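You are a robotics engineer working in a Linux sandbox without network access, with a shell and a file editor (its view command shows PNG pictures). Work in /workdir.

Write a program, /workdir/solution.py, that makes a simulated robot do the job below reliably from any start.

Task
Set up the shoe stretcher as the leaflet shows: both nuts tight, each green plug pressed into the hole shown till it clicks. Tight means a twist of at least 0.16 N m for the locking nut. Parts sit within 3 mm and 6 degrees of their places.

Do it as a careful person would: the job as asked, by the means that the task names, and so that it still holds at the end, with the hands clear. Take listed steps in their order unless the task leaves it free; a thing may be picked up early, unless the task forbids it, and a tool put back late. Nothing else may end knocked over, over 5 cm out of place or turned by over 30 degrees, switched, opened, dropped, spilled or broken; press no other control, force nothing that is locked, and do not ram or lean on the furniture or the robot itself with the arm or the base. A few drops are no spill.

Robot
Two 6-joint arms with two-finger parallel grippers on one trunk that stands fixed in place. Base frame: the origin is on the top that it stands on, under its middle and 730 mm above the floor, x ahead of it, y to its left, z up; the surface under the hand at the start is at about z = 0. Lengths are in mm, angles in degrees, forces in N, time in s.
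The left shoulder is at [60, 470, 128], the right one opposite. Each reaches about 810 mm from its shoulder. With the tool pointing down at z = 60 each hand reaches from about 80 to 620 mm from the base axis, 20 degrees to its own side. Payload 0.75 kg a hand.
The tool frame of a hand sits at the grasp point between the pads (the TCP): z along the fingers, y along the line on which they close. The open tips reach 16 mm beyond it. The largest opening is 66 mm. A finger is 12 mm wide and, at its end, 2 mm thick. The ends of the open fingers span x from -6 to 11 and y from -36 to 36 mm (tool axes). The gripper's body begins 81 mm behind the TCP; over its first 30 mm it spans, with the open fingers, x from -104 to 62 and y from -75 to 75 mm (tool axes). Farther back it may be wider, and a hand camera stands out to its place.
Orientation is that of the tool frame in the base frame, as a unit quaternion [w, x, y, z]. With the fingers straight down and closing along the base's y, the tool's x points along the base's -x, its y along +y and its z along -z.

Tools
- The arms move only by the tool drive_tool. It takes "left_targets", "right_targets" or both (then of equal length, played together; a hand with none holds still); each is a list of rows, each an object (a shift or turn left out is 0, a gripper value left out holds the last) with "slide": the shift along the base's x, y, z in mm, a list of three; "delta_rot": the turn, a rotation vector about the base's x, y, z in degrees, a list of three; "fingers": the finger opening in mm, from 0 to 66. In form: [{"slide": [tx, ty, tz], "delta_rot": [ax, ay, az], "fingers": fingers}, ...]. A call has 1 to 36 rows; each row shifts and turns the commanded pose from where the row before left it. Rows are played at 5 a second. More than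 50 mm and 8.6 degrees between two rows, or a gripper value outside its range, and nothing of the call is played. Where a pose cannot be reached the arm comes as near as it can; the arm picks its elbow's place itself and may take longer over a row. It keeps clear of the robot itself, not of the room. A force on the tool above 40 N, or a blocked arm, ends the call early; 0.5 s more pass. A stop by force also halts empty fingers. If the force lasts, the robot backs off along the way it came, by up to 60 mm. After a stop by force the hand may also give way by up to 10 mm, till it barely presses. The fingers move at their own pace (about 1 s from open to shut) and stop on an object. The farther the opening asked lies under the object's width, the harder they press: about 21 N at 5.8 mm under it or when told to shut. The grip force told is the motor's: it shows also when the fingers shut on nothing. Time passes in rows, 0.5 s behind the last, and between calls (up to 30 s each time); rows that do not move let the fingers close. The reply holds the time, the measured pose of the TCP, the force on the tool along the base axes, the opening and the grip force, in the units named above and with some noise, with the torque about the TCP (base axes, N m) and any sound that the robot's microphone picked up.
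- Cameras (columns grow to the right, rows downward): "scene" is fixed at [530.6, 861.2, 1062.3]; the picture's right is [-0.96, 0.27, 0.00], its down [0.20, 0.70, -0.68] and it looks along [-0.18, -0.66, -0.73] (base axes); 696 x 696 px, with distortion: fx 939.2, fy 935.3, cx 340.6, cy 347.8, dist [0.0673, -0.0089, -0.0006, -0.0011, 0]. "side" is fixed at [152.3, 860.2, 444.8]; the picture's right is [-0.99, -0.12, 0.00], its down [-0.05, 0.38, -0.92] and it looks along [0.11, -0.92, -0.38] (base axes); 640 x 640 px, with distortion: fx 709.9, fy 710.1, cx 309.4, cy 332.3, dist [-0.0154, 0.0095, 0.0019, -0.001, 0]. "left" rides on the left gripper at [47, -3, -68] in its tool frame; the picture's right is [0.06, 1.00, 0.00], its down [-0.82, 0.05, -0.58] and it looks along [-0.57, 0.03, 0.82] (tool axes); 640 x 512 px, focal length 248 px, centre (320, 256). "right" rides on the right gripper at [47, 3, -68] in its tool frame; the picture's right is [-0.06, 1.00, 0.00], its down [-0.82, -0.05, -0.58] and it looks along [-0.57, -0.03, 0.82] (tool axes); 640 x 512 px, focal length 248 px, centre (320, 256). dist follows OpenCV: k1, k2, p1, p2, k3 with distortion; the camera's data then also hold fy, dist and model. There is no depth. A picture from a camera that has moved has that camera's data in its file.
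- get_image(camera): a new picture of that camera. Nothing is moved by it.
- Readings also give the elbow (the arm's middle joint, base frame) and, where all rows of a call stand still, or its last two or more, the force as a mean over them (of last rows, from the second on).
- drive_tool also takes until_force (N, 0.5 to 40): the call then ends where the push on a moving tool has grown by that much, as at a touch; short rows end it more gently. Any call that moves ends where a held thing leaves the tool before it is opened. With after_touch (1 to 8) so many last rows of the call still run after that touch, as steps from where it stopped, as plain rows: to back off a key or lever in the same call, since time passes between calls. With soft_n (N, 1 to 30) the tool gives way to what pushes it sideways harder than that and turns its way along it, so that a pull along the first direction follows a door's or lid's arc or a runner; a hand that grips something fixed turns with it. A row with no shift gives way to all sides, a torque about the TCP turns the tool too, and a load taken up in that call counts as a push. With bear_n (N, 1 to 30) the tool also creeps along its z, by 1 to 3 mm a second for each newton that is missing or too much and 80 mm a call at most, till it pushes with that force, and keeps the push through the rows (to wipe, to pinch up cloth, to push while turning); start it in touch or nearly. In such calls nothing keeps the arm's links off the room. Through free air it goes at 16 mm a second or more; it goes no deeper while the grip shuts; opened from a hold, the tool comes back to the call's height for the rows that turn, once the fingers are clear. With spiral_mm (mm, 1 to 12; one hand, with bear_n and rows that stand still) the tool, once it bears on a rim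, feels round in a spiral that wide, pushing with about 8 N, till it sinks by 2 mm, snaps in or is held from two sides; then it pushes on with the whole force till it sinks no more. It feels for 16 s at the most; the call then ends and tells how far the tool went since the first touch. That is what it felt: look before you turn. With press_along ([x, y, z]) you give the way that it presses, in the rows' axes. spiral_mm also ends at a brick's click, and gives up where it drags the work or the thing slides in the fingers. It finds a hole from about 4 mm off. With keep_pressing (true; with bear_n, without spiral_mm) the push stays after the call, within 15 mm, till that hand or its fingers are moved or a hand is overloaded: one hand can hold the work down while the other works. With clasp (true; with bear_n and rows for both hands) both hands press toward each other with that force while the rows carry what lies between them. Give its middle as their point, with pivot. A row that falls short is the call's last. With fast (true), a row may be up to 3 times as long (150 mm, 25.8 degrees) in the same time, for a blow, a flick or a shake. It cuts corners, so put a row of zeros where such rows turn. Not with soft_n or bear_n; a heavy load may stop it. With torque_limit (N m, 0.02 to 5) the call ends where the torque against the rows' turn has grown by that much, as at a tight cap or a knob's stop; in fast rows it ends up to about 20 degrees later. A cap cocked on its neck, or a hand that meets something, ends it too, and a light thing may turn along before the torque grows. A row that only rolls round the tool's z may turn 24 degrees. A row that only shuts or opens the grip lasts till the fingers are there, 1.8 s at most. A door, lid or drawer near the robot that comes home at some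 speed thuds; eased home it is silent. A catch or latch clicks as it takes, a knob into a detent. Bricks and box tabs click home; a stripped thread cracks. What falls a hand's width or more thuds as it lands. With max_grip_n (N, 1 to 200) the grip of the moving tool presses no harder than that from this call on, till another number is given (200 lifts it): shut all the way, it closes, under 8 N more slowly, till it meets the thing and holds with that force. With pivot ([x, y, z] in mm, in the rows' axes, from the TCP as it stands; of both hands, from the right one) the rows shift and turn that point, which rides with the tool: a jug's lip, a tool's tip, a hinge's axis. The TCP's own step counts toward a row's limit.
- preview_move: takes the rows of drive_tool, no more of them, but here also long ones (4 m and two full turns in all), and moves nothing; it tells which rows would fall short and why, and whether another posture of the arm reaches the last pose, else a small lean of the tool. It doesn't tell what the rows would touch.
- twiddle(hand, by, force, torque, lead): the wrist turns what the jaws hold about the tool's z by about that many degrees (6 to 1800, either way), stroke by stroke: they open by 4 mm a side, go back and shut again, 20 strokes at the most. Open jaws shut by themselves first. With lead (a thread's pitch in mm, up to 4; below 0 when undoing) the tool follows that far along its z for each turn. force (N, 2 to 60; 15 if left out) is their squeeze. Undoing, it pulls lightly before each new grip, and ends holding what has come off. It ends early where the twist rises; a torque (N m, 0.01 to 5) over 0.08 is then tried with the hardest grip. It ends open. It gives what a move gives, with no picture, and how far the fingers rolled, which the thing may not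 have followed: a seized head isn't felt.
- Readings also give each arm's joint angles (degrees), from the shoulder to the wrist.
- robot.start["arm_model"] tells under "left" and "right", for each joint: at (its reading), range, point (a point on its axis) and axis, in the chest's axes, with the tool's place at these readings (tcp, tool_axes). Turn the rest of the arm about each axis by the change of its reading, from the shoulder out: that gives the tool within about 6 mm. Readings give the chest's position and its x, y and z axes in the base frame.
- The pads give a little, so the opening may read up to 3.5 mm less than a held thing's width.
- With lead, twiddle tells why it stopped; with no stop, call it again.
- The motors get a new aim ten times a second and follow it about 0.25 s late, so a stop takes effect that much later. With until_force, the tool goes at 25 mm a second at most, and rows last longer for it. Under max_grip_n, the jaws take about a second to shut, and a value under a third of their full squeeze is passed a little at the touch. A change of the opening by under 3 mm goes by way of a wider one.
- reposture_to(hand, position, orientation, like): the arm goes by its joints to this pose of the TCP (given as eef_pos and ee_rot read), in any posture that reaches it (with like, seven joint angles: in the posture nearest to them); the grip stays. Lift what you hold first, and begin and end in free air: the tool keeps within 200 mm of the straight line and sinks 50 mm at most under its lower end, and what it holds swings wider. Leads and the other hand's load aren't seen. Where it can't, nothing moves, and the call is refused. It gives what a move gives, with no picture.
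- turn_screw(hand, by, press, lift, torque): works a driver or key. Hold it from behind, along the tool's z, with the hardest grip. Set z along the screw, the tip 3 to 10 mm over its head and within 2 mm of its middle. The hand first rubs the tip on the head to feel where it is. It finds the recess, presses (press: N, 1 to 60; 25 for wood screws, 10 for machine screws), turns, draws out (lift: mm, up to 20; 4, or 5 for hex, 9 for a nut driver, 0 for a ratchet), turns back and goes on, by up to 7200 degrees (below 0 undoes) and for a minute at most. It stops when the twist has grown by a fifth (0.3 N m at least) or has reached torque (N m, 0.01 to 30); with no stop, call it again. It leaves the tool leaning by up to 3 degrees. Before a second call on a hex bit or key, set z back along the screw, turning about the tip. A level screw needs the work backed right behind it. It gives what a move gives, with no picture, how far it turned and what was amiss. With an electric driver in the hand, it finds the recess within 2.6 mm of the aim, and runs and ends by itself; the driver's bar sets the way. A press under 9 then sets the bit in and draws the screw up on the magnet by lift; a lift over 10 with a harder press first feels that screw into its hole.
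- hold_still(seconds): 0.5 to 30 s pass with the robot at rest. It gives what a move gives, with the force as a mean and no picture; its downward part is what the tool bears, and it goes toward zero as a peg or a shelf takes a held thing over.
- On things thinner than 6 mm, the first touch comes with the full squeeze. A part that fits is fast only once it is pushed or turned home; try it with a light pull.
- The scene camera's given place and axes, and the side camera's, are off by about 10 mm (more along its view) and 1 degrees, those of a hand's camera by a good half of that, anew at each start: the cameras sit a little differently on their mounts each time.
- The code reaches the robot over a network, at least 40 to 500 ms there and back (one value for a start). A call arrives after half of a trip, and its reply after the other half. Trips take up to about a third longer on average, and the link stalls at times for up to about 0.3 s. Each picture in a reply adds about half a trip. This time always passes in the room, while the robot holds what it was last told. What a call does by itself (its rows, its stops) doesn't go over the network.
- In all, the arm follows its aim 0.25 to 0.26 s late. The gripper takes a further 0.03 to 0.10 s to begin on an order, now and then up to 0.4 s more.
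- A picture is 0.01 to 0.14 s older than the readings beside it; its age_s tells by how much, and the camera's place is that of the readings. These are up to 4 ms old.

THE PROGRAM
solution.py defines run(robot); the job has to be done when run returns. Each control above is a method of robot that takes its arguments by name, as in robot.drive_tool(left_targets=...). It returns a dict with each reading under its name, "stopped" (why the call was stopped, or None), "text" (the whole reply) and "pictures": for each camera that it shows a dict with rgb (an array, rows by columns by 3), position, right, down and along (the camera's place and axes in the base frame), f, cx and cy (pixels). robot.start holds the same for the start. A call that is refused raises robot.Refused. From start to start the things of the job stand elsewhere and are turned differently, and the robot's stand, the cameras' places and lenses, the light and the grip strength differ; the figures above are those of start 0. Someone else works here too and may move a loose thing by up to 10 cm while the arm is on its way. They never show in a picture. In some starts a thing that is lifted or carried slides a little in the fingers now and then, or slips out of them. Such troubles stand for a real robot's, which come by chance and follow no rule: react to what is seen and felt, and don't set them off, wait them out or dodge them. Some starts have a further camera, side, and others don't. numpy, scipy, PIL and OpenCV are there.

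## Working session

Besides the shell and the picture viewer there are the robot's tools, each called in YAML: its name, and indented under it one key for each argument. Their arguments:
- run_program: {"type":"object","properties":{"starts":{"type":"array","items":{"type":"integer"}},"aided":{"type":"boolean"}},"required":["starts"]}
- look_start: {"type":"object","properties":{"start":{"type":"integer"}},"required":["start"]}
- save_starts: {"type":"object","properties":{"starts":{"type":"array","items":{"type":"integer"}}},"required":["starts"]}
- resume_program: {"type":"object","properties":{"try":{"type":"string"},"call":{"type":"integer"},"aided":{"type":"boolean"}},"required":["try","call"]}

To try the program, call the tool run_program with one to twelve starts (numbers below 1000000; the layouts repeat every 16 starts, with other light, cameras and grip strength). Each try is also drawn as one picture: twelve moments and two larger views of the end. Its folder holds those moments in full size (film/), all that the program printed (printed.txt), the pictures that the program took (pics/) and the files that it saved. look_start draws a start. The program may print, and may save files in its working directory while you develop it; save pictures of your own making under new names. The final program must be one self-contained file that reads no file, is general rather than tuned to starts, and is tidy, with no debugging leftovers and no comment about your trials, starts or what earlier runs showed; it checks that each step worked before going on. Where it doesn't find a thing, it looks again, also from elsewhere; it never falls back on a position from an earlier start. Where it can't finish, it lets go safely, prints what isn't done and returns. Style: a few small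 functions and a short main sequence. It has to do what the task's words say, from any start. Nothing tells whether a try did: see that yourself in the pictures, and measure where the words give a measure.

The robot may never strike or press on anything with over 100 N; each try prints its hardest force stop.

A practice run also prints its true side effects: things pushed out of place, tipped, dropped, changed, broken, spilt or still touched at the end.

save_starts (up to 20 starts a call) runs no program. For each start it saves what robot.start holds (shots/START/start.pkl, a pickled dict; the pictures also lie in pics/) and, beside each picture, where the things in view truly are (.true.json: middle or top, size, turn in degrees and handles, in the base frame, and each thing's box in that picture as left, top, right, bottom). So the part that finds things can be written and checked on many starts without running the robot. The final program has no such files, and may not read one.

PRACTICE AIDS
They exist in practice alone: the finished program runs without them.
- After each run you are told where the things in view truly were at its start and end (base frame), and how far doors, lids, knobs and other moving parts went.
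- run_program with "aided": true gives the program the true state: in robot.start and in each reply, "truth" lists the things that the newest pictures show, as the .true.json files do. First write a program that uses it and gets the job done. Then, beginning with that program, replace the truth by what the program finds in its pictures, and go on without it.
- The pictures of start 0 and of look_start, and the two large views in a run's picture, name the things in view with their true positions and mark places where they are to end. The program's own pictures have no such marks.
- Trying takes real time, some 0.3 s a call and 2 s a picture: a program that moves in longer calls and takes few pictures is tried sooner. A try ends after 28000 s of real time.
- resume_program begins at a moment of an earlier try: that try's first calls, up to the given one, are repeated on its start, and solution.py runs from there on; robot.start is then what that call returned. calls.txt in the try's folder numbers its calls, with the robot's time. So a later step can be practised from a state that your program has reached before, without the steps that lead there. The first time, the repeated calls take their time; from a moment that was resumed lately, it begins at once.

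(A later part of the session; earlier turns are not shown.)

```bash
cd /workdir && cat src/h_work.py
```

```text
# ---------------------------------------------------------------- moving about and looking

SURVEY = np.array([
    [(-130, 40, 0, -12), (80, 120, 0, 12), (60, 350, -20, -8), (-140, 360, 10, -12), (0, 460, 0, -12)],
    [(-200, 220, -110, -12), (-120, 60, -140, -12), (60, 160, -160, -12), (160, 430, -110, -12), (-70, 490, -110, 0)]])


class Bench:
    """The two arms, and the parts as they were last seen."""

    def __init__(self, robot):
        self.arms, self.things, self.busy = [Arm(robot, "left", 1), Arm(robot, "right", -1)], [], None
        self.landmarks, self.lost, self.scatter, self.random = BED + BOARD, None, 0, np.random.default_rng(0)

    @property
    def blocks(self):
        return [thing for thing in self.things if not thing.kind.round]

    def others(self, thing):
        return [other for other in self.things if other is not thing]

    def terrain(self, without=None):
        return Terrain(self.others(without), self.arms[0].base)

    def park(self, arm):
        self.travel(arm, arm.base @ hand_at(300, 470 * arm.side, 260))

    def travel(self, arm, goal, opening=None):
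        """Rise, cross over at the least height that clears everything, and come down to the goal."""
        if self.busy not in (None, arm):
            self.park(self.busy)
        self.busy, arm.wanted = arm, goal
        terrain, points = self.terrain(), hand_points(max(arm.opening, opening or 0))
        if arm.held:
            points = np.vstack([points, apply(arm.held.pose, arm.held.kind.skin)])
        near = np.linalg.norm(difference(arm.tool, goal)) < 60
        routes = []
        for level in (0, 72, 90, 112, 140, 180, 230)[0 if near else 1:]:
            rises = [max(0, level - apply(T, points)[:, 2].min()) for T in (arm.tool, goal)]
            ends = [shift(z=rise) @ T for rise, T in zip(rises, (arm.tool, goal))]
            rows = np.linspace(*arm.angles_for(np.array(ends)), 30)
            path = np.array([arm.tool_at(angles, arm.errors) for angles in rows])
            room = np.minimum(terrain.room(apply(path, points)).min(1), arm.rail_room(rows))
            lack = np.clip((7 if near else 13) - room, 0, 20)
            routes.append(((lack ** 2).sum() + level / 10, rises, ends))
        _, rises, ends = min(routes, key=lambda route: route[0])
        if _ > 100: note("      TIGHT ROUTE %.0f" % _, np.round(rises), arm.tool[:3, 3].round(), goal[:3, 3].round())  #D
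        stopped = rises[0] > 2 and arm.line(ends[0])
        stopped = stopped or arm.swing_to(ends[1], fingers=opening) or rises[1] > 2 and arm.line(goal)
        if stopped:
            raise Trouble(stopped)

    def look(self, arm, landmarks=None):
        """A picture whose pose is known from the landmarks in it. If the bed has slid on the board, it alone counts."""
        screens = [(thing.kind.body, thing.pose) for thing in self.things]
        if arm.held:
            screens.append((arm.held.kind.body, arm.tool @ arm.held.pose))
        picture = arm.picture()
        before = picture.camera  #D
        fit = first = arm.locate(picture, landmarks or self.landmarks, screens)
        for size in (2, 6):
            if fit.support < 0.5 and fit.count > 100:
                note("      relocate %.2f %d" % (fit.support, fit.count))  #D
                arm.doubt(size)
                fit = arm.locate(picture, BED, screens)
        if not landmarks and first.support < 0.5 and fit.support > 0.7 and fit.count > 100:
            note("      BED ALONE")  #D
            self.landmarks = BED
        looked(arm, picture, fit, before)  #D
        picture.located = fit.support > 0.5
        return picture

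    def view(self, arm, tool, landmarks=None):
        self.travel(arm, tool, 66)
        return self.look(arm, landmarks)

    def calibrate(self):
        """Find the bed with each arm, and learn from it what the arm's readings are worth."""
        for arm in self.arms:
            arm.line(shift(z=max(0, 250 - arm.tool[2, 3])) @ arm.tool, fingers=66)
            arm.swing_to(hand_at(300, 470 * arm.side, 260))
        for arm in self.arms:
            for x, y, yaw in ((300, 110, 0), (340, 60, -30), (260, 200, 30), (300, 110, 60)):
                arm.swing_to(hand_at(x, y * arm.side, 290, yaw * arm.side, -8))
                picture = arm.picture()
                if arm.find_mount(picture) and arm.find_bed(picture):
                    break
            else:
                raise Trouble(f"the {arm.name} hand does not find the bed")
            for x, y, z, yaw, lean in ((-70, 60, 170, 50, 10), (-20, 130, 160, -70, -10), (-20, 170, 170, -170, 10)):
                arm.swing_to(hand_at(x, y * arm.side, z, yaw * arm.side, lean))
                self.look(arm)
            arm.swing_to(arm.base @ hand_at(300, 470 * arm.side, 260))

    def viewpoints(self, points):
        """For each point the arm that gets highest over it, and its pose; those of the busy arm first."""
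        terrain, drops, chosen = self.terrain(), np.arange(0, 100, 15), []
        for x, y, yaw, lean in points:
            tools = np.array([hand_at(x, y, 260 - drop, yaw, lean) for drop in drops])
            arm, costs = least_strain(self.arms, tools, 66, terrain, 35, drops / 15)
            chosen += [(arm, tools[costs.argmin()])] * int(np.isfinite(costs.min()))
        return sorted(chosen, key=lambda choice: (choice[0] is not self.busy, choice[0].side))

    def find_missing(self, pictures, caution, thorough):
        """Note the missing parts that show in the pictures; if thorough, also small parts that lie on blocks."""
        for kinds in FAMILIES:
            if missing(kinds, self.things):
                search(kinds, pictures, self.things, caution, thorough)
            if missing(kinds, self.things) and thorough and kinds[0].round:
                search(kinds, pictures, self.things, caution, under=self.blocks)

    def survey(self):
        """Look from more and more places till all the parts are known: over the place of a lost part, over the whole
        table, and from its far side. Each survey looks from other places than the one before."""
        pictures, lost, self.lost = [], self.lost, None
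        rounds = [np.r_[points, points * (1, -1, -1, 1)] + self.scatter * self.random.uniform(-1, 1, (10, 4))
                  for points in SURVEY]
        self.scatter = np.array([30, 30, 25, 0])
        if lost:
            x, y = np.clip(lost.middle[:2], (-150, -450), (90, 450))
            rounds.insert(0, [(x - 20, y, 0, 0), (x + 20, y, -150 * np.sign(y), 0)])
        for number, points in enumerate(rounds):
            for arm, tool in self.viewpoints(points):
                with contextlib.suppress(Trouble):
                    pictures.append(self.view(arm, tool))
            if lost and pictures and not number:
                again = lost.fitted(pictures, (3, 3, 3, 4, 4, 4), (10, 6, 4, 2.5), self.things)
                self.things += [again] * bool(again.support > 0.85)
            self.find_missing(pictures, caution=0.17 * (points is not rounds[-1]), thorough=bool(lost or number))
            note("  survey", number, [(t.kind.name, *t.middle.round().tolist(), int(t.tilt), round(float(t.support), 2)) for t in self.things if not lost or t.kind is lost.kind])  #D
            if not any(missing(kinds, self.things) for kinds in FAMILIES):
                break

    def update(self, thing, found):
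        """Note where a part is now, or forget it if it is not there."""
        tell("   ", thing, found)  #D
        if not found.seen:
            self.things, self.lost = self.others(thing), thing
            raise Trouble(f"the {thing.kind.name} is not where it was")
        thing.take(found)

    def refit(self, thing, pictures, spread, reaches):
        """Note where the pictures show a part: all of them together or, if they disagree, the first that shows it."""
        for some in [pictures, *zip(pictures)]:
            if (found := thing.fitted(some, spread, reaches, self.others(thing))).seen:
                break
        self.update(thing, found)

    def close_views(self, thing, count):
        """Close pictures of a part, from sides that are free and far apart."""
        terrain, distance = self.terrain(thing), 160 + thing.kind.size / 4
        ways = np.array(list(itertools.product(range(0, 360, 20), (40, 25), (-10, 0, 10, 20), (0, 70))))
        tools = np.array([shift(*thing.middle) @ turn(Z, yaw) @ turn(Y, -slant) @ shift(z=distance + farther)
                          @ turn(Y, slant - lean) @ DOWN @ shift(-47, 0, 68) for yaw, slant, lean, farther in ways])
        sights = thing.middle + np.linspace(0.12, 0.8, 12)[:, None] * (apply(tools, [(47, 0, -68)]) - thing.middle)
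        extra = 20 * (terrain.room(sights).min(1) < 3) + (40 - ways[:, 1]) / 4 + ways[:, 3] / 8
        arm, costs = least_strain(self.arms, shift(z=-15) @ tools, 66, terrain, 35, extra)
        yaws, chosen = np.radians(ways[:, 0]), []
        while len(chosen) < count and np.isfinite(costs.min()):
            chosen.append(costs.argmin())
            costs = costs + 30 * np.maximum(np.cos(yaws - yaws[chosen[-1]]) + 0.3, 0) ** 2
        if not chosen:
            raise Trouble(f"the {thing.kind.name} is out of reach")
        chosen.sort(key=lambda k: arm.angles_for(tools[k])[5] * -np.sign(arm.angles[5]))
        return [self.view(arm, tools[k], BED if abs(thing.middle[:2]).max() < 130 else None) for k in chosen]

    def inspect(self, thing):
        """Look closely at a part from several sides, to tell how it lies."""
        if not thing.kind.round:
            return self.refit(thing, self.close_views(thing, 2), (4, 4, 4, 4, 4, 4), (12, 7, 4, 2.5))
        ground = heights_with(self.blocks)[cells_of(thing.middle)]
        place = np.r_[thing.middle[:2], min(ground, thing.middle[2] - 5)]
        self.update(thing, way_of_lying(thing.kind, self.close_views(thing, 3), place, self.others(thing)))


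# ---------------------------------------------------------------- handling the parts

THREAD, NUT_GRIP = 2160, NUTS.grips[0]
PECKS = [(0, 0), (0, 0), (1.4, 0), (-1.4, 0), (0, 1.4), (0, -1.4)]


def pick(bench, thing, arm, grip, grasp):
    """Grip the part and lift it a little."""
    kind = thing.kind
    bench.travel(arm, thing.pose @ grasp @ shift(z=-45), grip.opening)
    arm.doubt()
    for back in (15, 0):
        before = thing.pose
        bench.refit(thing, [bench.look(arm)], (4, 4, 1, 1.5, 1.5, 4), (12, 7, 4, 2.5))
        if np.linalg.norm(difference(before, thing.pose)) > 10:
            raise Trouble(f"the {kind.name} has moved")
        arm.settle(np.eye(4), thing.pose @ grasp @ shift(z=-back), 1.2 + back / 5)
    note("    at", difference(thing.pose @ grasp, arm.tool).round(1))  #D
    arm.grip(0)
    note("    shut", difference(thing.pose @ grasp, arm.tool).round(1), state(arm))  #D
    if not -4.5 < arm.opening - grip.width < 2.5:
        arm.grip(grip.opening)
        raise Trouble(f"the grip missed the {kind.name}")
    bench.things.remove(thing)
    for each in bench.arms:
        each.clicked = False
    held = inv(arm.tool) @ thing.pose
    arm.held = Thing(kind, shift(y=-apply(held, grip.point)[1]) @ held)
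    if arm.line(shift(z=25) @ arm.tool, 0.5):
        raise Trouble(f"the {kind.name} does not come along")


def push(bench, thing):
    """Push a part that cannot be gripped gently toward free space. It has to be found again afterwards."""
    if ways := list(pushes(bench.arms, thing, bench.others(thing))):
        _, arm, tool, stroke = min(ways, key=lambda way: way[0])
        note("  push", thing.kind.name, arm.name, round(_, 1), thing.middle.round(), stroke.round(), "z", tool[:3, 2].round(2), "y", tool[:3, 1].round(2))  #D
        bench.travel(arm, tool @ shift(z=-45), 0)
        arm.grip(0)
        bench.look(arm)
        if arm.settle(np.eye(4), tool):
            bench.things, bench.lost = bench.others(thing), Thing(thing.kind, shift(*stroke / 2) @ thing.pose)
            arm.line(shift(*stroke) @ tool, 0.12, until_force=20)
            note("    pushed", difference(shift(*stroke) @ tool, arm.tool).round(1), state(arm))  #D
            arm.line(shift(*-8 * unit(stroke)) @ arm.tool @ shift(z=-8), 0.3)


def aim(bench, arm, goal):
    """Look at the held part and at where it is to go. Returns whether both were seen."""
    if not arm.holding:
        raise Trouble(f"the {arm.held.kind.name} slipped out")
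    picture = bench.look(arm, BED if goal.caught else None)
    in_hand = copy.copy(picture)
    in_hand.camera = arm.mount
    held = arm.held.fitted([in_hand], (1, 0.5, 1, 1, 2, 1), (5, 3, 2.5))
    slid = arm.held.fitted([in_hand], (3, 1, 3, 2, 6, 2), (14, 8, 4, 2.5))
    held = slid if slid.support > held.support + 0.03 else held
    tell_held(arm, picture, goal, held)  #D
    seen = held.seen or held.kind is NUTS and held.support > 0.4
    if seen:
        arm.held = held
    if goal.anchor:
        carried = Thing(held.kind, picture.camera @ inv(arm.mount) @ arm.held.pose)
        still = goal.anchor.level().fitted([picture], (1.5, 1.5, 1, 0.3, 0.3, 0.7), (6, 4, 2.5), [carried])
        pushed = goal.anchor.level().fitted([picture], (4, 4, 1, 0.3, 0.3, 2), (14, 8, 4, 2.5), [carried])
        block = max(still, pushed, key=lambda fit: fit.support)
        if block.seen:
            bench.update(goal.anchor.thing, block)
        return seen and block.seen
    return seen and picture.located or not goal.caught


def lifts_block(bench, arm, block):
    """Whether the held plug has stuck in its hole, so that the block has risen with the hand."""
    picture, carried = bench.look(arm, BED), Thing(PLUGS, arm.tool @ arm.held.pose)
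    risen = [Thing(block.kind, shift(z=z) @ block.pose) for z in (0, 8, 16)]
    found = max((guess.fitted([picture], (2, 2, 3, 4, 4, 2), (12, 7, 4, 2.5), [carried]) for guess in risen),
                key=lambda fit: fit.support)
    note("    risen? %.1f sup %.2f" % (found.middle[2] - block.middle[2], found.support), versus(found))  #D
    return found.support > 0.45 and found.middle[2] - block.middle[2] > 4.5


def seat(bench, arm, goal):
    """Lower the held part until the goal has caught it; where it meets an edge, lift it and aim again."""
    bench.travel(arm, shift(z=goal.clear + 20) @ goal.pose @ inv(arm.held.pose))
    arm.doubt()
    doubts = 0
    for offset in PECKS:
        seen, gap = aim(bench, arm, goal), np.inf
        if arm.settle(arm.held.pose, shift(z=goal.clear + 7) @ goal.pose, 2.5) and (aim(bench, arm, goal) or seen):
            gap = arm.lower(arm.held.pose, shift(*offset) @ goal.pose, goal.caught, 12)
            note("    peck", offset, "gap %.1f" % gap, state(arm))  #D
            if gap < goal.caught + 1.5 or not goal.caught or goal.anchor and arm.clicked:
                if goal.caught and not goal.kind.round:
                    arm.line(goal.pose @ inv(arm.held.pose), 0.25)
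                    note("    down", difference(goal.pose, arm.tool @ arm.held.pose).round(1), state(arm))  #D
                return
        doubts += gap > goal.clear + 4
        arm.line(shift(z=goal.clear + 16 - (arm.tool @ arm.held.pose - goal.pose)[2, 3]) @ arm.tool, 0.4)
        if goal.anchor and lifts_block(bench, arm, goal.anchor.thing):
            arm.lower(arm.held.pose, goal.pose, goal.caught, 12)
            return
        if doubts > 1:
            break
    raise Trouble(f"the {goal.kind.name} does not go in")


def release(bench, arm, goal):
    """Let go, draw back, and see where the part has come to rest."""
    thing, arm.held = Thing(goal.kind, goal.pose), None
    bench.things.append(thing)
    arm.grip(arm.opening + 9)
    arm.line(arm.tool @ shift(z=-40), 0.5)
    arm.grip(66)
    bench.refit(thing, [bench.look(arm, BED if goal.caught else None)], (2, 2, 3, 2, 2, 3), (12, 7, 4, 2.5))
    return thing


def recover(bench):
    """Bring the busy arm clear, and set down whatever it still holds."""
    arm = bench.busy
    if arm.held:
        arm.grip(0)
    if arm.held and arm.holding:
        kind, terrain = arm.held.kind, bench.terrain()
        places = np.array(rests(kind, terrain, kind.ups[:3]))
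        costs = strain(arm, places @ inv(arm.held.pose), arm.opening + 12, terrain, 45)
        goal = Goal(kind, places[np.argmin(costs + REGRASP * (1 - places[:, 2, 2]))])
        seat(bench, arm, goal)
        release(bench, arm, goal)
        return
    if arm.held:
        bench.lost, arm.held = Thing(arm.held.kind, arm.tool @ arm.held.pose), None
    if arm.tool[2, 3] < 150:
        arm.line(arm.tool @ shift(z=-40), 0.5)
    arm.rest()


def stroke_length(turned):
    """Until the thread has surely caught, the strokes are short, so that they do not lever the nut off its stud."""
    return 70 if turned < 300 else 315


def turn_nut(arm, turned):
    """Turn the nut on from so many degrees: quickly and lightly gripped, but near the thread's end in small steps
    with the hardest grip. Returns whether it has come tight."""
    length = stroke_length(turned)
    end, quick = arm.roll + length, min(THREAD - 40 - turned, length)
    if quick > 20:
        arm.grip(0, 10)
        if abs(arm.opening - NUT_GRIP.width) > 4:
            raise Trouble("the grip missed the locking nut")
        arm.spin(quick, min(length / 8, 15), bear=turned < THREAD / 3)
        note("      spun", arm.tool[:3, 3].round(1), "twist %.2f" % arm.twist, state(arm))  #D
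    if quick < length / 2:
        arm.grip(0)
        while arm.roll < end - 3:
            arm.spin(3 if arm.twist < 0.15 else 1, 3)
            note("      final", "spin %.1f lag %.1f twist %.2f" % (arm.angles[5], arm.side * (arm.angles - arm.aim)[5], arm.twist), arm.tool[:3, 3].round(1), state(arm))  #D
            if arm.twist > max(0.3, 0.0125 * arm.squeeze):
                return True
    return False


def straddle(bench, goal):
    """Bring the open fingers around the nut. Returns the arm, the wrist's axis in the tool's frame, and its pose."""
    tools, leans = leaning_tools(apply(goal.pose, (0, 0, 12)), shift(z=12))
    terrain = bench.terrain(goal.thing)
    arm, costs = least_strain(bench.arms, shift(z=-6) @ tools, NUT_GRIP.opening, terrain, 30, (leans / 3) ** 2)
    tool = tools[costs.argmin()]
    tool = tool @ turn(Z, arm.side * arm.angles_for(tool)[5])
    note("  tighten", arm.name, "lean", leans[costs.argmin()], arm.angles_for(tool).round())  #D
    for roll in (-160, 0):
        bench.travel(arm, tool @ shift(z=-30) @ turn(Z, roll), NUT_GRIP.opening)
        arm.doubt()
        bench.look(arm, BED)
    axis = inv(from_twist(arm.errors[12:18]))
    arm.settle(axis, tool, 3)
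    return arm, axis, tool


def tighten(bench, goal):
    """Run the nut down its thread stroke by stroke, until it is tight and is seen to sit on the heel block."""
    arm, axis, tool = straddle(bench, goal)
    for _ in range(16):
        arm.spin(arm.side * arm.aim[5] - stroke_length(goal.turned) / 2, 23.5)
        bench.look(arm, BED)
        arm.steady(axis, shift(z=-7 * min(goal.turned / THREAD, 1)) @ tool)
        note("    stroke", round(goal.turned), versus(goal.thing))  #D
        start = arm.roll
        try:
            tight = turn_nut(arm, goal.turned)
        finally:
            goal.turned += arm.roll - start
            arm.grip(NUT_GRIP.opening)
        if tight:
            note("    turned", round(goal.turned))  #D
            arm.line(arm.tool @ shift(z=-35))
            picture = bench.look(arm, BED)
            nut = Thing(NUTS, shift(z=-5) @ goal.pose).fitted([picture], (0.5, 0.5, 3, 1, 1, 1), (8, 4, 2.5))
            tell("   ", goal.thing, nut)  #D
            if nut.pose[2, 3] < goal.pose[2, 3] - 3.5:
                return
            break
    raise Trouble("the locking nut does not come tight")


def press(bench, goal):
    """Press the plug all the way home with the nearly shut fingertips; it clicks on the way."""
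    for again in range(3):
        tools, leans = leaning_tools(apply(goal.pose, (0, 0, 21.3)), TIPS)
        arm, costs = least_strain(bench.arms, tools, 6, bench.terrain(goal.thing), 55, (leans / 6) ** 2)
        tool = tools[costs.argmin()]
        bench.travel(arm, shift(z=30) @ tool, 50)
        check(bench, goal, [bench.look(arm, BED)])
        top = pose(tool[:3, :3], apply(goal.pose, (0, 0, 21.3)))
        arm.grip(6)
        arm.settle(TIPS, shift(z=10) @ top, 2.5)
        gap = arm.lower(TIPS, top, -8, 25)
        note("    pressed", [a.clicked for a in bench.arms], "gap %.1f" % gap)  #D
        arm.line(shift(z=30) @ arm.tool, 0.5)
        arm.grip(50)
        check(bench, goal, [bench.look(arm, BED)])
        if any(each.clicked for each in bench.arms) or again and gap < 0.5:
            return
    raise Trouble("the plug does not click")


def check(bench, goal, pictures):
    """See that a plug stands in its hole, and where its block is."""
    bench.refit(goal.anchor.level(), pictures, (1.5, 1.5, 0.7, 0.3, 0.3, 0.7), (6, 4, 2.5))
    bench.refit(goal.thing, pictures, (1.5, 1.5, 2, 2, 2, 1), (7, 4, 2.5))
    note("    plug at", twist_of(inv(goal.pose) @ goal.thing.pose).round(1)[:3])  #D
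    if not goal.holds(goal.thing):
        raise Trouble("the plug is not in its hole")
```

```bash
cd /workdir && cat src/i_main.py; cat t96.py; cat dv.py
```

```text
# ---------------------------------------------------------------- the job

def leaflet():
    """The goals in the leaflet's order: heel blocks, nuts, toe blocks, plugs."""
    stations = ((72, PALE_BLOCKS), (-72, DARK_BLOCKS))
    heels = [Goal(blocks[0], shift(95, y, 40), 54, 32) for y, blocks in stations]
    nuts = [Goal(NUTS, shift(95, y, 87), 7, 2.5) for y, _ in stations]
    toes, plugs = [], []
    for y, blocks in stations:
        for kind, length, bulge in ((blocks[1], 140, -np.sign(y)), (blocks[2], 120, np.sign(y))):
            toes.append(Goal(kind, shift(10, y + 9 * bulge, 40), 8, 3))
            plugs.append(Goal(PLUGS, shift(*toe_holes(length, bulge)[int(bulge > 0)]) @ shift(z=-7), 7, 3.5, toes[-1]))
    return heels + nuts[::-1] + toes + plugs[::-1]


def next_move(bench, thing, goal, loose):
    """Plan the part's next move; where there is no other way, the fingers may brush loose neighbours."""
    for brush in (0, 3, 6):
        others = [Thing(other.kind, shift(*brush * unit((other.middle - thing.middle)[:2])) @ other.pose)
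                  if other in loose else other for other in bench.others(thing)]
        if move := plan(bench.arms, thing, goal, Terrain(others, bench.arms[0].base, brush)):
            return move


def bring(bench, thing, goal, loose):
    """Carry the part one move nearer to its goal. Returns the part as it is seen afterwards."""
    for _ in range(2):
        if move := next_move(bench, thing, goal, loose):
            arm, grip, grasp, target = move
            note("  move t%.0f" % SPY[0].t, goal.kind.name, arm.name, np.round(PLANNED, 1), thing.middle.round(), "->", target.pose[:3, 3].round(), "tilt %.0f" % thing.tilt)  #D
            pick(bench, thing, arm, grip, grasp)
            goal.turned = 0
            seat(bench, arm, target)
            return release(bench, arm, target)
        bench.inspect(thing)
    push(bench, thing)
    raise Trouble(f"the {thing.kind.name} cannot be gripped")


def advance(bench, goal, goals):
    """Take the next step toward a goal: find its part, carry it one move nearer, and make it fast once it is there."""
    goal.thing, goal.done = None, False
    loose = [thing for thing in bench.things if all(thing is not other.thing for other in goals)]
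    parts = [thing for thing in loose if thing.kind is goal.kind]
    if bench.lost or not parts:
        return bench.survey()
    thing = max(parts, key=lambda part: (goal.near(part), part.middle[1] * goal.pose[1, 3]))
    if not goal.holds(thing) and (goal.kind.round or goal.near(thing) or thing.tilt > 30):
        bench.inspect(thing)
    if not goal.holds(thing):
        thing = bring(bench, thing, goal, loose)
    if goal.holds(thing):
        goal.thing = thing
        if goal.kind.round:
            (tighten if goal.kind is NUTS else press)(bench, goal)
        goal.done = True
        note("GOAL", goal.kind.name, "t%.0f" % SPY[0].t)  #D
        for arm in bench.arms:
            arm.mishaps.clear()


def still_open(bench, goals):
    """The goals from the first one on that is not met."""
    def met(goal):
        return goal.done and goal.thing in bench.things and goal.holds(goal.thing)

    return list(itertools.dropwhile(met, goals))


def achieve(bench, goals):
    """Work through the goals in their order. After any trouble the hand lets go and draws back before it goes on."""
    troubled = False
    while remaining := still_open(bench, goals):
        goal = remaining[0]
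        goal.tries += 1
        if goal.tries > 24:
            raise Trouble(f"the {goal.kind.name} cannot be fitted")
        try:
            if troubled:
                recover(bench)
                troubled = False
                if (touched := (goal.anchor or goal).thing) in bench.things:
                    bench.inspect(touched)
            else:
                checkpoint(bench, goals)  #D
                advance(bench, goal, goals)
        except Trouble as trouble:
            note("  TROUBLE", trouble)  #D
            print("Trying again:", trouble)
            troubled = True
            bench.busy.mishaps.append(bench.busy.wanted)


def review(bench, goals):
    """Look once more at each plug and its block."""
    note("REVIEW t%.0f" % SPY[0].t)  #D
    for goal in goals[::-1]:
        if goal.anchor:
            with contextlib.suppress(Trouble):
                check(bench, goal, bench.close_views(goal.thing, 1))


def stand_clear(bench):
    """Let go safely of whatever is held, and take the hand away."""
    for step in (recover, recover, lambda bench: bench.park(bench.busy)) if bench.busy else ():
        with contextlib.suppress(Trouble):
            step(bench)


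def run(robot):
    robot = Spy(robot)  #D
    if RESUME and robot.start["time_s"] > 1:  #D
        return dev_resume(robot)  #D
    bench, goals = Bench(robot), leaflet()
    try:
        bench.calibrate()
        bench.survey()
        achieve(bench, goals)
        review(bench, goals)
        achieve(bench, goals)
    except Exception as trouble:  # whatever went wrong, the hand must still let go safely
        note(traceback.format_exc())  #D
        print("Giving up:", trouble)
    stand_clear(bench)
    remaining = [goal.kind.name for goal in still_open(bench, goals)]
    print("Not done: " + ", ".join(remaining) if remaining else "The shoe stretcher is set up.")
    note("END t%.0f cpu %.0f" % (SPY[0].t, time.process_time()), remaining)  #D
from dv import *
import dv
L=looks(39,138);b,goals=loadcheck('runs/039_start138/check64.pkl');k=KINDS['pale heel block']
V=[v for v in L if 22<=v['n']<=32];print([(v['n'],v['call']) for v in V])
V=[v for v in V if v['call']>64]
t=[t for t in V[0]['truth'] if t['name']=='pale heel block'][0];T=true_pose(t,V[0]['bed'])
ims=[]
for n in (2,len(V)):
    P=[lookpic(v) for v in V[:n]];th=list(b.things);dv.TRIED.clear()
    print('patches',patches(k,P,th,heights_with([]))[:8].round().tolist())
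    search(PALE_BLOCKS,P,th,.17,True)
    for place,fits in dv.TRIED:
        if np.linalg.norm(place[:2]-(64,329))<50:
            print(place,[('%.2f'%f.support,int(f.tilt),int(heading(f.pose[:3,0])),*f.middle.round().tolist()) for f in fits])
            views=views_of(place,.6*140,P)[:2];tr=Thing(k,T).fitted(views,(8,8,6,10,10,10),(10,6,4,2.5));t2=Thing(k,T).fitted(views,(8,8,6,10,10,10),(10,6,4,2.5),b.things)
            print('true start',tr.support,tr.tilt,t2.support,t2.tilt)
            ims+=[cv2.resize(draw(p,[(k.shape,inv(p.camera)@T)],400,25,True),(400,400)) for p in views]
cv2.imwrite('tmp/a.png',np.hstack(ims[:4]))
import os
os.environ['OPENBLAS_NUM_THREADS']='1'
import glob,pickle,json,time,sys
for _f in sorted(glob.glob('/workdir/src/[a-y]_*.py')): exec(compile(open(_f).read(),_f,'exec'))
from mont import mont
np.set_printoptions(precision=2, suppress=True, linewidth=200)
def camT(p): return pose(Rotation.from_matrix(np.array([p['right'],p['down'],p['along']],float).T).as_matrix(),p['position'])
def toolT(r,h):
    q=r[h+'_ee_rot'];return pose(Rotation.from_quat([*q[1:],q[0]]).as_matrix(),r[h+'_eef_pos'])
def loadpic(f):
    d=json.load(open(f+'.json'));d['rgb']=cv2.imread(f+'.png')[...,::-1];return d
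def draw(pic,items,s=1.0,pad=20,crop=False,gamma=.75):
    """items: (shape, seen_as[, screens])"""
    U=[pic.pixels(apply(it[1],outline(pic,it[0],it[1],it[2] if len(it)>2 else (),3000)[0])) for it in items]
    im=(255*np.clip(pic.rgb[...,::-1]/255,0,1)**gamma).astype('u1');x0=y0=0
    if crop is not False:
        A=np.vstack(U) if crop is True else np.array(crop)
        if len(A):
            c=(A.min(0)+A.max(0))/2;r=int(min((A.max(0)-A.min(0)).max()/2+pad,255));x0,y0=np.clip(c-r,0,pic.size-2*r).astype(int);im=im[y0:y0+2*r,x0:x0+2*r]
    if s>20: s=s/im.shape[1]
    c=cv2.resize(im,None,fx=s,fy=s,interpolation=cv2.INTER_CUBIC)
    for k,uv in enumerate(U):
        for p in (uv-[x0,y0]+.5)*s-.5: cv2.circle(c,tuple(np.round(p*8).astype(int)),5,[(255,0,255),(255,255,0),(0,0,255),(0,255,255)][k%4],-1,cv2.LINE_AA,3)
    return c
def views(run,s):
    out=[]
    for v in pickle.load(open(f'/workdir/runs/{run:03d}_start{s}/log.pkl','rb')):
        if 'rgb' not in v: continue
        p=Picture(dict(rgb=v['rgb'],f=247.7,cx=320,cy=256),v.get('gain',1.0));p.camera=v['camera'];p.fingers=np.unpackbits(v['fingers']).reshape(512,640);v['pic']=p;out.append(v)
    return out
def crop(p,centre,r,w=400,gamma=.8):
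    c=apply(inv(p.camera),centre);uv=p.pixels(c);k=r/c[2]*p.f;s=w/(2*k)
    M=np.array([[s,0,w/2-s*uv[0]],[0,s,w/2-s*uv[1]]]);im=(255*np.clip(p.rgb[...,::-1]/255,0,1)**gamma).astype('u1')
    return cv2.warpAffine(im,M,(w,w),flags=cv2.INTER_CUBIC)[::-1,::-1].copy()
KINDS={k.name:k for f in FAMILIES for k in f};KINDS['bunion plug']=PLUGS
def looks(run,s):
    out=[];d=f'/workdir/runs/{run:03d}_start{s}';f=open(d+'/looks.pkl','rb');F=sorted((x[:-4] for x in glob.glob(d+'/pics/*.png') if '/000_' not in x),key=lambda x:int(x.split('/')[-1].split('_')[0]))
    while True:
        try: v=pickle.load(f)
        except EOFError: return out
        v['file']=F[v['images']-1];out.append(v)
def lookpic(v):
    p=Picture(loadpic(v['file']),v['gain']);p.camera=v['camera'];p.fingers=p.covered([apply(inv(v['mount']),c) for c in finger_clouds(v['opening'])],3);return p
def true_pose(t,bed):
    k=KINDS[t['name']];c=(0,0,8) if k is NUTS else (0,0,11) if k is PLUGS else (2.5,0,20) if 'heel' in k.name else (k.middle[0],np.sign(k.middle[1])*18.5,26)
    return inv(bed)@shift(*t['centre'])@turn(Z,t['yaw']+90)@shift(*-np.array(c))
def note(*a): pass
def loadcheck(f):
    d=pickle.load(open(f,'rb'));bench=Bench.__new__(Bench);bench.arms=[]
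    for a in d['arms']:
        arm=Arm.__new__(Arm);vars(arm).update(a,robot=None,chain=Chain(a['side']),held=None);arm.mishaps=[];bench.arms.append(arm)
    bench.things=[Thing(KINDS[n],T,s) for n,T,s in d['things']];bench.busy=bench.arms[d['busy']];bench.lost=None;bench.landmarks=BED+BOARD;goals=leaflet()
    bench.bed=d['truthbed']
    for g,i in zip(goals,d['goals']): g.thing=bench.things[i[0]] if i else None
    return bench,goals
def rawlooks(run,s):
    out=[];f=open(f'/workdir/runs/{run:03d}_start{s}/looks.pkl','rb')
    while True:
        try: out.append(pickle.load(f))
        except EOFError: return out
```

```bash
cd /workdir && cat src/b_fit.py; cat src/c_shapes.py
```

```text
# ---------------------------------------------------------------- fitting shapes to the edges in a picture

# How a thing differs from what is around it, as weights on the six `traits` of a colour.
GREEN, BLUE, YELLOW, RED = (-0.5, 1, -0.5, 0, 0, 0), (-1, 0, 1, 0, 0, 0), (1, 0, -1, 0, 0, 0), (1, -1, 0, 0, 0, 0)
DARK, GREY, PLAIN = (0, 0, 0, -0.1, 0, 0), (-1, 0, 1, -0.05, 0, 0), (0, 0, 0, 0, 0, 0)
PALE, BRASS = (0, 0, 0, 0, 0.12, 0), (0, 0, 0, 0, 0, 0.5)
CREAM, STEEL, BURNT = np.float32([190, 180, 160]), np.float32([112, 113, 111]), 245
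CONTRAST = np.array([[0.33, 0.33, 0.33], [1.2, -1.2, 0], [0.5, 0.5, -1]], np.float32)


class Solid:
    """A convex piece. It shows its silhouette and its creases that are sharper than `crease` degrees."""

    def __init__(self, points, tint=PLAIN, crease=180):
        hull = ConvexHull(points)
        face, corner = np.nonzero(hull.neighbors > np.arange(len(hull.neighbors))[:, None])
        normals = np.stack([hull.equations[face, :3], hull.equations[hull.neighbors[face, corner], :3]], 1)
        ends = hull.points[np.stack([hull.simplices[face, (corner + k) % 3] for k in (1, 2)], 1)]
        bend = (normals[:, 0] * normals[:, 1]).sum(1)
        real = bend < 0.99999
        self.ends, self.normals, self.sharp = ends[real], normals[real], bend[real] < np.cos(np.radians(crease))
        self.points, self.tint = hull.points[hull.vertices], tint
        self.planes = np.unique(hull.equations.round(4), axis=0)

    def edges(self, eye):
        """The edges that face the eye: their ends, a direction that points out of the piece, and their tints."""
        facing = ((eye - self.ends[:, :1]) * self.normals).sum(2) > 0
        rim = facing[:, 0] != facing[:, 1]
        seen = rim | (self.sharp & facing[:, 0])
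        return self.ends[seen], self.normals[seen].sum(1), np.outer(rim[seen], self.tint)


class Mark:
    """A line on a surface, seen from within `cone` degrees of `normal`. A loop has the tint on its inside."""
    planes = None

    def __init__(self, points, normal, tint=PLAIN, cone=80, inside=None):
        self.points = np.asarray(points, float)
        self.ends = np.stack([self.points[:-1], self.points[1:]], 1)
        self.outward = self.ends.mean(1) - (self.points.mean(0) if inside is None else inside)
        self.normal, self.tint, self.least = unit(np.asarray(normal, float)), tint, np.cos(np.radians(cone))

    def edges(self, eye):
        seen = unit(eye - self.ends[:, 0]) @ self.normal > self.least
        return self.ends[seen], self.outward[seen], np.tile(self.tint, (seen.sum(), 1))


def hidden(planes, eye, points, margin):
    """Which points lie in or behind a convex piece that is grown by the margin."""
    at_eye = planes[:, :3] @ eye + planes[:, 3] - margin
    at_point = points @ planes[:, :3].T + planes[:, 3] - margin
    with np.errstate(divide="ignore", invalid="ignore"):
        crossing = at_eye / (at_eye - at_point)
    enter = np.where(at_eye > 0, np.where(at_point < 0, crossing, 9), 0).max(1)
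    leave = np.where((at_eye <= 0) & (at_point > 0), crossing, 1).min(1)
    return enter < leave


class Picture:
    """A hand camera's picture. `camera` is its pose, and `fingers` marks the pixels that the fingers cover.
    A colour channel that is burnt out is taken to be as bright as the other two."""

    def __init__(self, data, gain=1.0):
        raw = data["rgb"].astype(np.float32)
        self.rgb = raw * np.float32(gain)
        self.rgb += np.clip((raw - BURNT) / 7, 0, 1) * ((self.rgb / CREAM).max(2, keepdims=True) * CREAM - self.rgb)
        self.f, self.centre = data["f"], np.array([data["cx"], data["cy"]]) - 0.5
        self.size = np.array(self.rgb.shape[1::-1])
        self.fingers = np.zeros(self.rgb.shape[:2], np.uint8)
        self.camera, self.located = np.eye(4), False

    def pixels(self, points):
        """Where points that are given in the camera's frame show."""
        return points[..., :2] / np.maximum(points[..., 2:], 1.0) * self.f + self.centre

    def project(self, points):
        return self.pixels(apply(inv(self.camera), points))

    def clear(self, pixels, border=4):
        """Which pixels lie inside the picture and off the fingers."""
        within = np.clip(pixels, border, self.size - 1 - border)
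        column, row = np.moveaxis(np.rint(within).astype(int), -1, 0)
        return (within == pixels).all(-1) & (self.fingers[row, column] == 0)

    def covered(self, clouds, width):
        """Marks the pixels that convex clouds of points cover, which are given in the camera's frame, and a rim."""
        mask = np.zeros_like(self.fingers)
        for points in clouds:
            corners = np.clip(self.pixels(points), -9000, 9000).round().astype(np.int32)
            cv2.fillConvexPoly(mask, cv2.convexHull(corners), 1)
        return cv2.dilate(mask, np.ones((2 * width + 1,) * 2, np.uint8))

    def sample(self, pixels):
        pixels = np.atleast_2d(pixels).astype(np.float32)
        grid = pixels if pixels.ndim == 3 else pixels[None]
        return cv2.remap(self.rgb, grid, None, cv2.INTER_LINEAR, borderMode=cv2.BORDER_REPLICATE).reshape(
            pixels.shape[:-1] + (3,))


def traits(rgb):
    """A colour's shares of red, green and blue, its brightness, and how much it looks like pale wood and like brass.
    In the shade, pale wood is as brown as the table; that counts a little."""
    total = rgb.sum(-1, keepdims=True) + 30
    red, yellow = np.moveaxis(-np.diff(np.log(rgb + 5), axis=-1), -1, 0)[..., None]
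    wooden = np.interp(red, (-0.12, -0.1, 0.18, 0.23, 0.3, 0.36), (0, 1, 1, 0.25, 0.25, 0))
    pale = np.clip((yellow - 0.14) / 0.1, 0, 1) * wooden
    brass = np.clip((yellow - 0.55) / 0.4, 0, 1) * (red > 0) * (red < 0.7 * yellow)
    return np.concatenate([(rgb + 10) / total, np.log(total / 330), pale, brass], -1)


def outline(picture, shape, seen_as, screens=(), most=500):
    """Points on the visible edges of a shape whose pose in the camera's frame is `seen_as`.

    `screens` are pairs of a piece and its pose in the camera's frame that may stand in front.
    Returns the points, the edges' outward normals in the picture, and their tints."""
    eye = inv(seen_as)[:3, 3]
    found = [piece.edges(eye) for piece in shape]
    ends, outward, tints = (np.concatenate(part) for part in zip(*found))
    on_solid = np.repeat([piece.planes is not None for piece in shape], [len(part[0]) for part in found])
    along, sight = ends[:, 1] - ends[:, 0], ends.mean(1) - eye
    across = np.cross(along, sight)
    length = np.linalg.norm(across, axis=1) / np.maximum((sight ** 2).sum(1), 60.0 ** 2) * picture.f
    total = np.cumsum(length)
    marks = np.arange(1.0, total[-1], 2.5) if len(total) else np.zeros(0)
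    edge = np.searchsorted(total, marks)
    points = ends[edge, 1] - along[edge] * ((total[edge] - marks) / length[edge])[:, None]
    in_camera = apply(seen_as, points)
    keep = np.flatnonzero((in_camera[:, 2] > 15) & picture.clear(picture.pixels(in_camera)))
    keep = keep[::len(keep) // most + 1]
    for piece in shape:
        if piece.planes is not None:
            keep = keep[~(on_solid[edge[keep]] & hidden(piece.planes, eye, points[keep], -0.3))]
    for piece, place in screens:
        keep = keep[~hidden(piece.planes, inv(place)[:3, 3], apply(inv(place), in_camera[keep]), 1.0)]
    edge = edge[keep]
    normals = across[edge] * np.where((across[edge] * outward[edge]).sum(1) < 0, -1, 1)[:, None]
    return points[keep], unit((normals @ seen_as[:3, :3].T)[:, :2]), tints[edge]


def edge_candidates(picture, pixels, normals, tints, reach, count=4):
    """The likeliest edges within reach of each pixel along its normal: how far off they are, and their weights."""
    step = 0.5 if reach < 8 else 1.0
    side = int(2 / step)
    offsets = np.arange(-np.ceil(reach) - 3, np.ceil(reach) + 3.1, step)
    line = pixels[:, None] + offsets[:, None] * normals[:, None]
    tangents = (normals[:, ::-1] * [1, -1])[:, None]
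    colours = sum(picture.sample(line + k * tangents) for k in (-1, 0, 1)) / 3
    slope = cv2.Sobel(colours, -1, 1, 0, ksize=1) @ CONTRAST.T / (2 * step)
    slope = np.linalg.norm(cv2.GaussianBlur(slope, (3, 1), 0), axis=2)
    middle, before, after = slope[:, side:-side], slope[:, side - 1:-side - 1], slope[:, side + 1:1 - side]
    look = traits(colours)
    change = ((look[:, :-2 * side] - look[:, 2 * side:]) * tints[:, None]).sum(2)
    weight = np.clip((middle - 1.0) / (3 + 0.05 * colours[:, side:-side].mean(2)), 0, 1.5) ** 0.7
    weight *= np.where(tints.any(1)[:, None], np.clip(0.2 + change / 0.03, 0.02, 1), 0.5)
    weight *= (middle > before) & (middle >= after) & picture.clear(line[:, side:-side], 2)
    where = offsets[side:-side] + 0.5 * step * (before - after) / np.minimum(before - 2 * middle + after, -1e-6)
    best = np.argsort(-weight, 1)[:, :count]
    return np.take_along_axis(where, best, 1), np.take_along_axis(weight, best, 1)


class Sight:
    """One shape in one picture; its pose in the camera's frame is `before @ correction @ after`."""

    def __init__(self, picture, shape, before, after=np.eye(4), screens=(), most=500):
        self.picture, self.shape, self.before, self.after = picture, shape, before, after
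        self.screens, self.most = screens, most

    def measure(self, correction, reach):
        seen_as = self.before @ correction @ self.after
        points, self.normals, tints = outline(self.picture, self.shape, seen_as, self.screens, self.most)
        self.points, self.pixels = apply(self.after, points), self.picture.pixels(apply(seen_as, points))
        if len(points):
            self.offsets, self.weights = edge_candidates(self.picture, self.pixels, self.normals, tints, reach)
        return len(points)

    def equations(self, correction, spread):
        """Each edge point's slope, gap to the edges near it, and weight."""
        T = self.before @ correction
        points = apply(T, self.points)
        gaps = self.offsets - ((self.picture.pixels(points) - self.pixels) * self.normals).sum(1)[:, None]
        weights = self.weights * np.exp(-0.5 * (gaps / spread) ** 2)
        total = weights.sum(1)
        depth = np.maximum(points[:, 2:], 1.0)
        slope = np.c_[self.normals, -(self.normals * points[:, :2] / depth).sum(1)] * self.picture.f / depth
        slope = slope @ T[:3, :3]
        slope = np.c_[slope, np.radians(np.cross(self.points, slope))]
        return slope, (weights * gaps).sum(1) / (total + 1e-9), total / (total + 0.25)


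def spread_of(*sigmas):
    return np.diag(np.square(np.array(sigmas, float)))


class Fit:
    """The correction that best lays the sights on their pictures' edges, given its expected covariance.

    `support` is the share of edge points that found an edge, and `certainty` the inverse covariance."""

    def __init__(self, sights, covariance, reaches):
        self.correction, self.support, self.count = np.eye(4), 0.0, 0
        self.certainty = np.zeros((6, 6))
        prior = np.linalg.inv(covariance)
        for reach in reaches:
            live = [sight for sight in sights if sight.measure(self.correction, reach)]
            if not live:
                self.support, self.count = 0.0, 0
                return
            for spread in np.maximum(reach * np.array([0.6, 0.45, 0.33, 0.25, 0.18, 0.13]), 0.7):
                parts = [sight.equations(self.correction, spread) for sight in live]
                slope, gap, weight = (np.concatenate(part) for part in zip(*parts))
                weighted = slope.T * weight / (4 * spread ** 2)
                self.certainty = weighted @ slope
                step = np.linalg.solve(self.certainty + prior, weighted @ gap - prior @ twist_of(self.correction))
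                self.correction = self.correction @ from_twist(step)
            self.support, self.count = weight.mean() / 0.8, len(weight)


# ---------------------------------------------------------------- the shapes of things

def box(x0, x1, y0, y1, z0, z1, chamfer=0.0):
    c = chamfer
    return np.array([*itertools.product((x0, x1), (y0, y1), (z0, z1 - c)),
                     *itertools.product((x0 + c, x1 - c), (y0 + c, y1 - c), (z1,))], float)


def circle(radius, z, sides=20):
    angles = np.linspace(0, 2 * np.pi, sides + 1)
    return np.c_[radius * np.cos(angles), radius * np.sin(angles), np.full(sides + 1, z)]


def lathe(profile, sides=20):
    return np.vstack([circle(radius, z, sides)[1:] for radius, z in profile])


def along_edges(solids, spacing):
    """Points about `spacing` apart on the edges of convex pieces."""
    points = np.vstack([np.linspace(*solid.ends.swapaxes(0, 1), 24).reshape(-1, 3) for solid in solids])
    return points[np.unique(np.rint(points / spacing), axis=0, return_index=True)[1]]


def station_shape(y):
    wedge = [(x, y + side * half, z) for x, half in ((-60, 2.7), (-20.5, 7)) for side in (1, -1) for z in (40, 48.5)]
    return [Solid(box(-99, 133, y - 39.7, y + 39.7, 28, 40), YELLOW, 60),
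            Solid(box(85, 105, y - 5.8, y + 5.8, 40, 78, 2)),
            Solid(lathe([(4, 78), (4, 93), (3, 94)], 12) + [95, y, 0]),
            Solid(box(-70, -20, y + 20, y + 28, 40, 48, 2)),
            Solid(box(-70, -20, y - 28, y - 20, 40, 48, 2)),
            Solid(wedge, YELLOW, 60),
            Solid(lathe([(3.8, -20), (3.8, 50)], 8)[:, [2, 0, 1]] + [0, y, 44.5], DARK)]


BED = [Solid(box(-140, 140, -135, 135, 12, 28, 2), BLUE), *station_shape(72), *station_shape(-72)]
RACK_HOLES = [(-110, y) for y in (240, 300, -240, -300)]
BOARD = [Solid(box(-125, -95, y - 50, y + 50, 12, 22), YELLOW) for y in (270, -270)]
BOARD += [Mark(circle(4, 22, 12) + [x, y, 0], Z, DARK) for x, y in RACK_HOLES]
BOARD += [Mark([(x, -406, 12), (x, 406, 12)], Z, BLUE, 88, (0, 0, 12)) for x in (152, -152)]
BOARD += [Mark([(-152, y, z), (152, y, z)], facing * y * Y, BLUE, 89, (0, 0, z))
          for y in (406, -406) for z, facing in ((12, -1), (24, 1))]
FURNITURE = np.array([(-155, 155, -420, 420, 12), (-155, 155, 406, 420, 24), (-155, 155, -420, -406, 24),
                      (-125, -95, 220, 320, 22), (-125, -95, -320, -220, 22), (-140, 140, -135, 135, 28),
                      *[(x0, x1, y - half, y + half, top) for y in (72, -72) for x0, x1, half, top in
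                        ((-99, 133, 40, 40), (-70, -20, 28, 48), (-20, 50, 4, 48), (85, 105, 6, 94))]], np.float32)
GRID = np.stack(np.meshgrid(np.arange(-450, 400, 2.0), np.arange(-750, 750, 2.0), indexing="ij"), -1)
FLOOR = np.max([top * ((GRID > (x0, y0)) & (GRID < (x1, y1))).all(-1) for x0, x1, y0, y1, top in FURNITURE], 0)


def cells_of(points):
    """The rows and columns of the grid's cells under the points."""
    index = np.rint((np.asarray(points)[..., :2] - GRID[0, 0]) / 2).astype(int)
    return tuple(np.moveaxis(np.clip(index, 0, np.subtract(FLOOR.shape, 1)), -1, 0))


def heel_shape(tint):
    """The origin lies under the slot, and the round side points along x."""
    arc = np.radians(np.linspace(-90, 90, 9))
    plan = np.r_[[(-32, 25.6), (-32, -25.6)], np.c_[4.1 + 27.9 * np.cos(arc), 25.6 * np.sin(arc)]]
    layers = ((0, 0.965), (5.6, 1.01), (29, 0.96), (40, 0.805))
    points = [(1.8 + scale * x, scale * y, z) for z, scale in layers for x, y in plan]
    slot = [(10.5 * a, 6.3 * b, 40) for a, b in ((1, 1), (1, -1), (-1, -1), (-1, 1), (1, 1))]
    return [Solid(points, tint, 50), Mark(slot, Z, DARK, inside=(0, 0, 40))]


def toe_holes(length, bulge):
    """The far and the near hole."""
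    far, near = (40.6, 33) if length > 130 else (39.3, 30)
    return np.array([(-43, 16 * bulge, far), (-85, 16 * bulge, near)])


def toe_shape(length, bulge, tint):
    """The origin lies at the foot of the back end of the flat side, and the toe points along -x."""
    ribs = [(0, 31.1, 51.7), (0.12, 33.8, 49), (0.25, 36.2, 44.7), (0.4, 37.7, 41.6), (0.55, 38, 38.7),
            (0.7, 35.6, 34.3), (0.82, 30.4, 30), (0.92, 22.4, 25.6), (0.97, 14.3, 22.6), (1, 6.8, 17.6)]
    section = [(0, 0), (0, 1), (0.32, 1), (0.65, 0.953), (0.867, 0.828), (0.962, 0.657), (1, 0.29), (0.99, 0)]
    points = [(-length * along, bulge * width * a, height * b) for along, width, height in ribs for a, b in section]
    holes = [Mark(circle(5.7, 0, 12) + hole, Z, DARK, 50) for hole in toe_holes(length, bulge)]
    return [Solid(points, tint, 50), *holes]


NUT = [Solid(lathe([(14.7, 4.5), (14.7, 14), (13.5, 16)], 24), PLAIN, 50),
       Solid(lathe([(8.2, 0), (8.2, 4.5)], 12), YELLOW),
       Mark(circle(6.7, 16.2), Z, YELLOW), Mark(circle(4.4, 16.2), Z, DARK),
       Mark(circle(8.2, 0), -Z, YELLOW), Mark(circle(4.4, 0), -Z, DARK)]
PLUG = [Solid(lathe([(9.9, 6.8), (9.9, 15.4), (9.1, 17.3), (7, 20.2), (3, 21.8)]), GREEN, 70),
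        Solid(lathe([(2.9, 0), (2.9, 7)], 10))]

FINGER_EDGE = np.array([(17.4, 18.1, -25), (8.6, 1, 16.3), (8.6, 0, 16.3), (-1.5, 0, 16.3), (-23.6, 6.2, -45)])
FINGER_PIECES = [np.r_[FINGER_EDGE, [(-1.5, 1, 16.3), (-23.6, 27, -45), (19, 5, -32), (19, 21, -32)]],
                 np.array([(x, y, z) for x, z in ((18, -28), (29, -40), (32, -52), (27, -66), (-30, -66), (-24, -45))
                           for y in (5 - (z + 28) / 10, 21 - (z + 28) / 2.2)]),
                 box(-30, 27, 8, 42, -81, -62)]


def finger_edges(opening):
    lines = []
    for side in (1, -1):
        line = (FINGER_EDGE + [0, opening / 2, 0]) * [1, side, 1]
        inside = np.array([0, side * (opening / 2 + 14), -30])
        lines += [Mark(part, (1, 0, -1), DARK, 170, inside) for part in (line[:2], line[2:])]
    return lines


def finger_clouds(opening):
    return [(piece + [0, opening / 2, 0]) * [1, side, 1] for piece in FINGER_PIECES for side in (1, -1)]
```

```bash
cd /workdir && time python3 t96.py
```

```text
[(22, 66), (23, 68), (24, 70), (25, 72), (26, 74), (27, 76), (28, 79), (29, 81), (30, 83), (31, 85), (32, 87)]
patches [[50.0, 334.0, 12.0], [-92.0, 250.0, 12.0], [-204.0, 614.0, 0.0], [96.0, 728.0, 0.0], [88.0, 638.0, 0.0], [46.0, 416.0, 24.0], [0.0, 416.0, 24.0], [132.0, 412.0, 24.0]]
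[ 50. 334.  12.] [('0.75', 1, 0, 64.0, 328.0, 33.0), ('0.75', 1, 0, 64.0, 328.0, 33.0), ('0.74', 1, 0, 64.0, 328.0, 33.0), ('0.63', 92, -25, 61.0, 331.0, 44.0), ('0.65', 86, -27, 61.0, 332.0, 45.0), ('0.65', 85, 41, 61.0, 328.0, 44.0), ('0.48', 82, -176, 59.0, 332.0, 27.0), ('0.49', 82, -176, 59.0, 332.0, 27.0), ('0.54', 93, 0, 57.0, 331.0, 47.0), ('0.56', 85, 0, 60.0, 332.0, 43.0), ('0.49', 92, 175, 62.0, 331.0, 33.0), ('0.50', 91, 174, 62.0, 331.0, 32.0), ('0.77', 165, 1, 65.0, 327.0, 21.0), ('0.43', 166, 161, 63.0, 328.0, 24.0), ('0.78', 165, 1, 65.0, 327.0, 21.0)]
true start 0.7469666827980342 1.6401978469139455 0.7469666827980342 1.6401978469139455
patches [[-110.0, 304.0, 22.0], [50.0, 334.0, 12.0], [-92.0, 250.0, 12.0], [-114.0, 254.0, 22.0], [-104.0, -298.0, 22.0], [-112.0, -242.0, 22.0], [-102.0, -258.0, 22.0], [-110.0, 224.0, 22.0]]
[ 50. 334.  12.] [('0.75', 0, 0, 65.0, 329.0, 28.0), ('0.75', 0, 0, 65.0, 329.0, 27.0), ('0.75', 0, 0, 65.0, 329.0, 28.0), ('0.58', 94, -35, 61.0, 332.0, 46.0), ('0.56', 84, -43, 60.0, 333.0, 48.0), ('0.53', 86, 31, 60.0, 328.0, 48.0), ('0.53', 83, 179, 60.0, 333.0, 41.0), ('0.56', 83, 179, 60.0, 333.0, 41.0), ('0.59', 94, 0, 61.0, 333.0, 37.0), ('0.62', 83, 1, 61.0, 333.0, 42.0), ('0.55', 94, 177, 61.0, 333.0, 36.0), ('0.49', 83, 175, 60.0, 329.0, 35.0), ('0.82', 164, 0, 66.0, 328.0, 17.0), ('0.42', 178, 159, 59.0, 330.0, 25.0), ('0.82', 164, 0, 66.0, 328.0, 17.0)]
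true start 0.7534963675243056 0.5551890838892265 0.7534963675243056 0.5551890838892265
real	0m18.041s
user	0m17.472s
sys	0m0.113s
```

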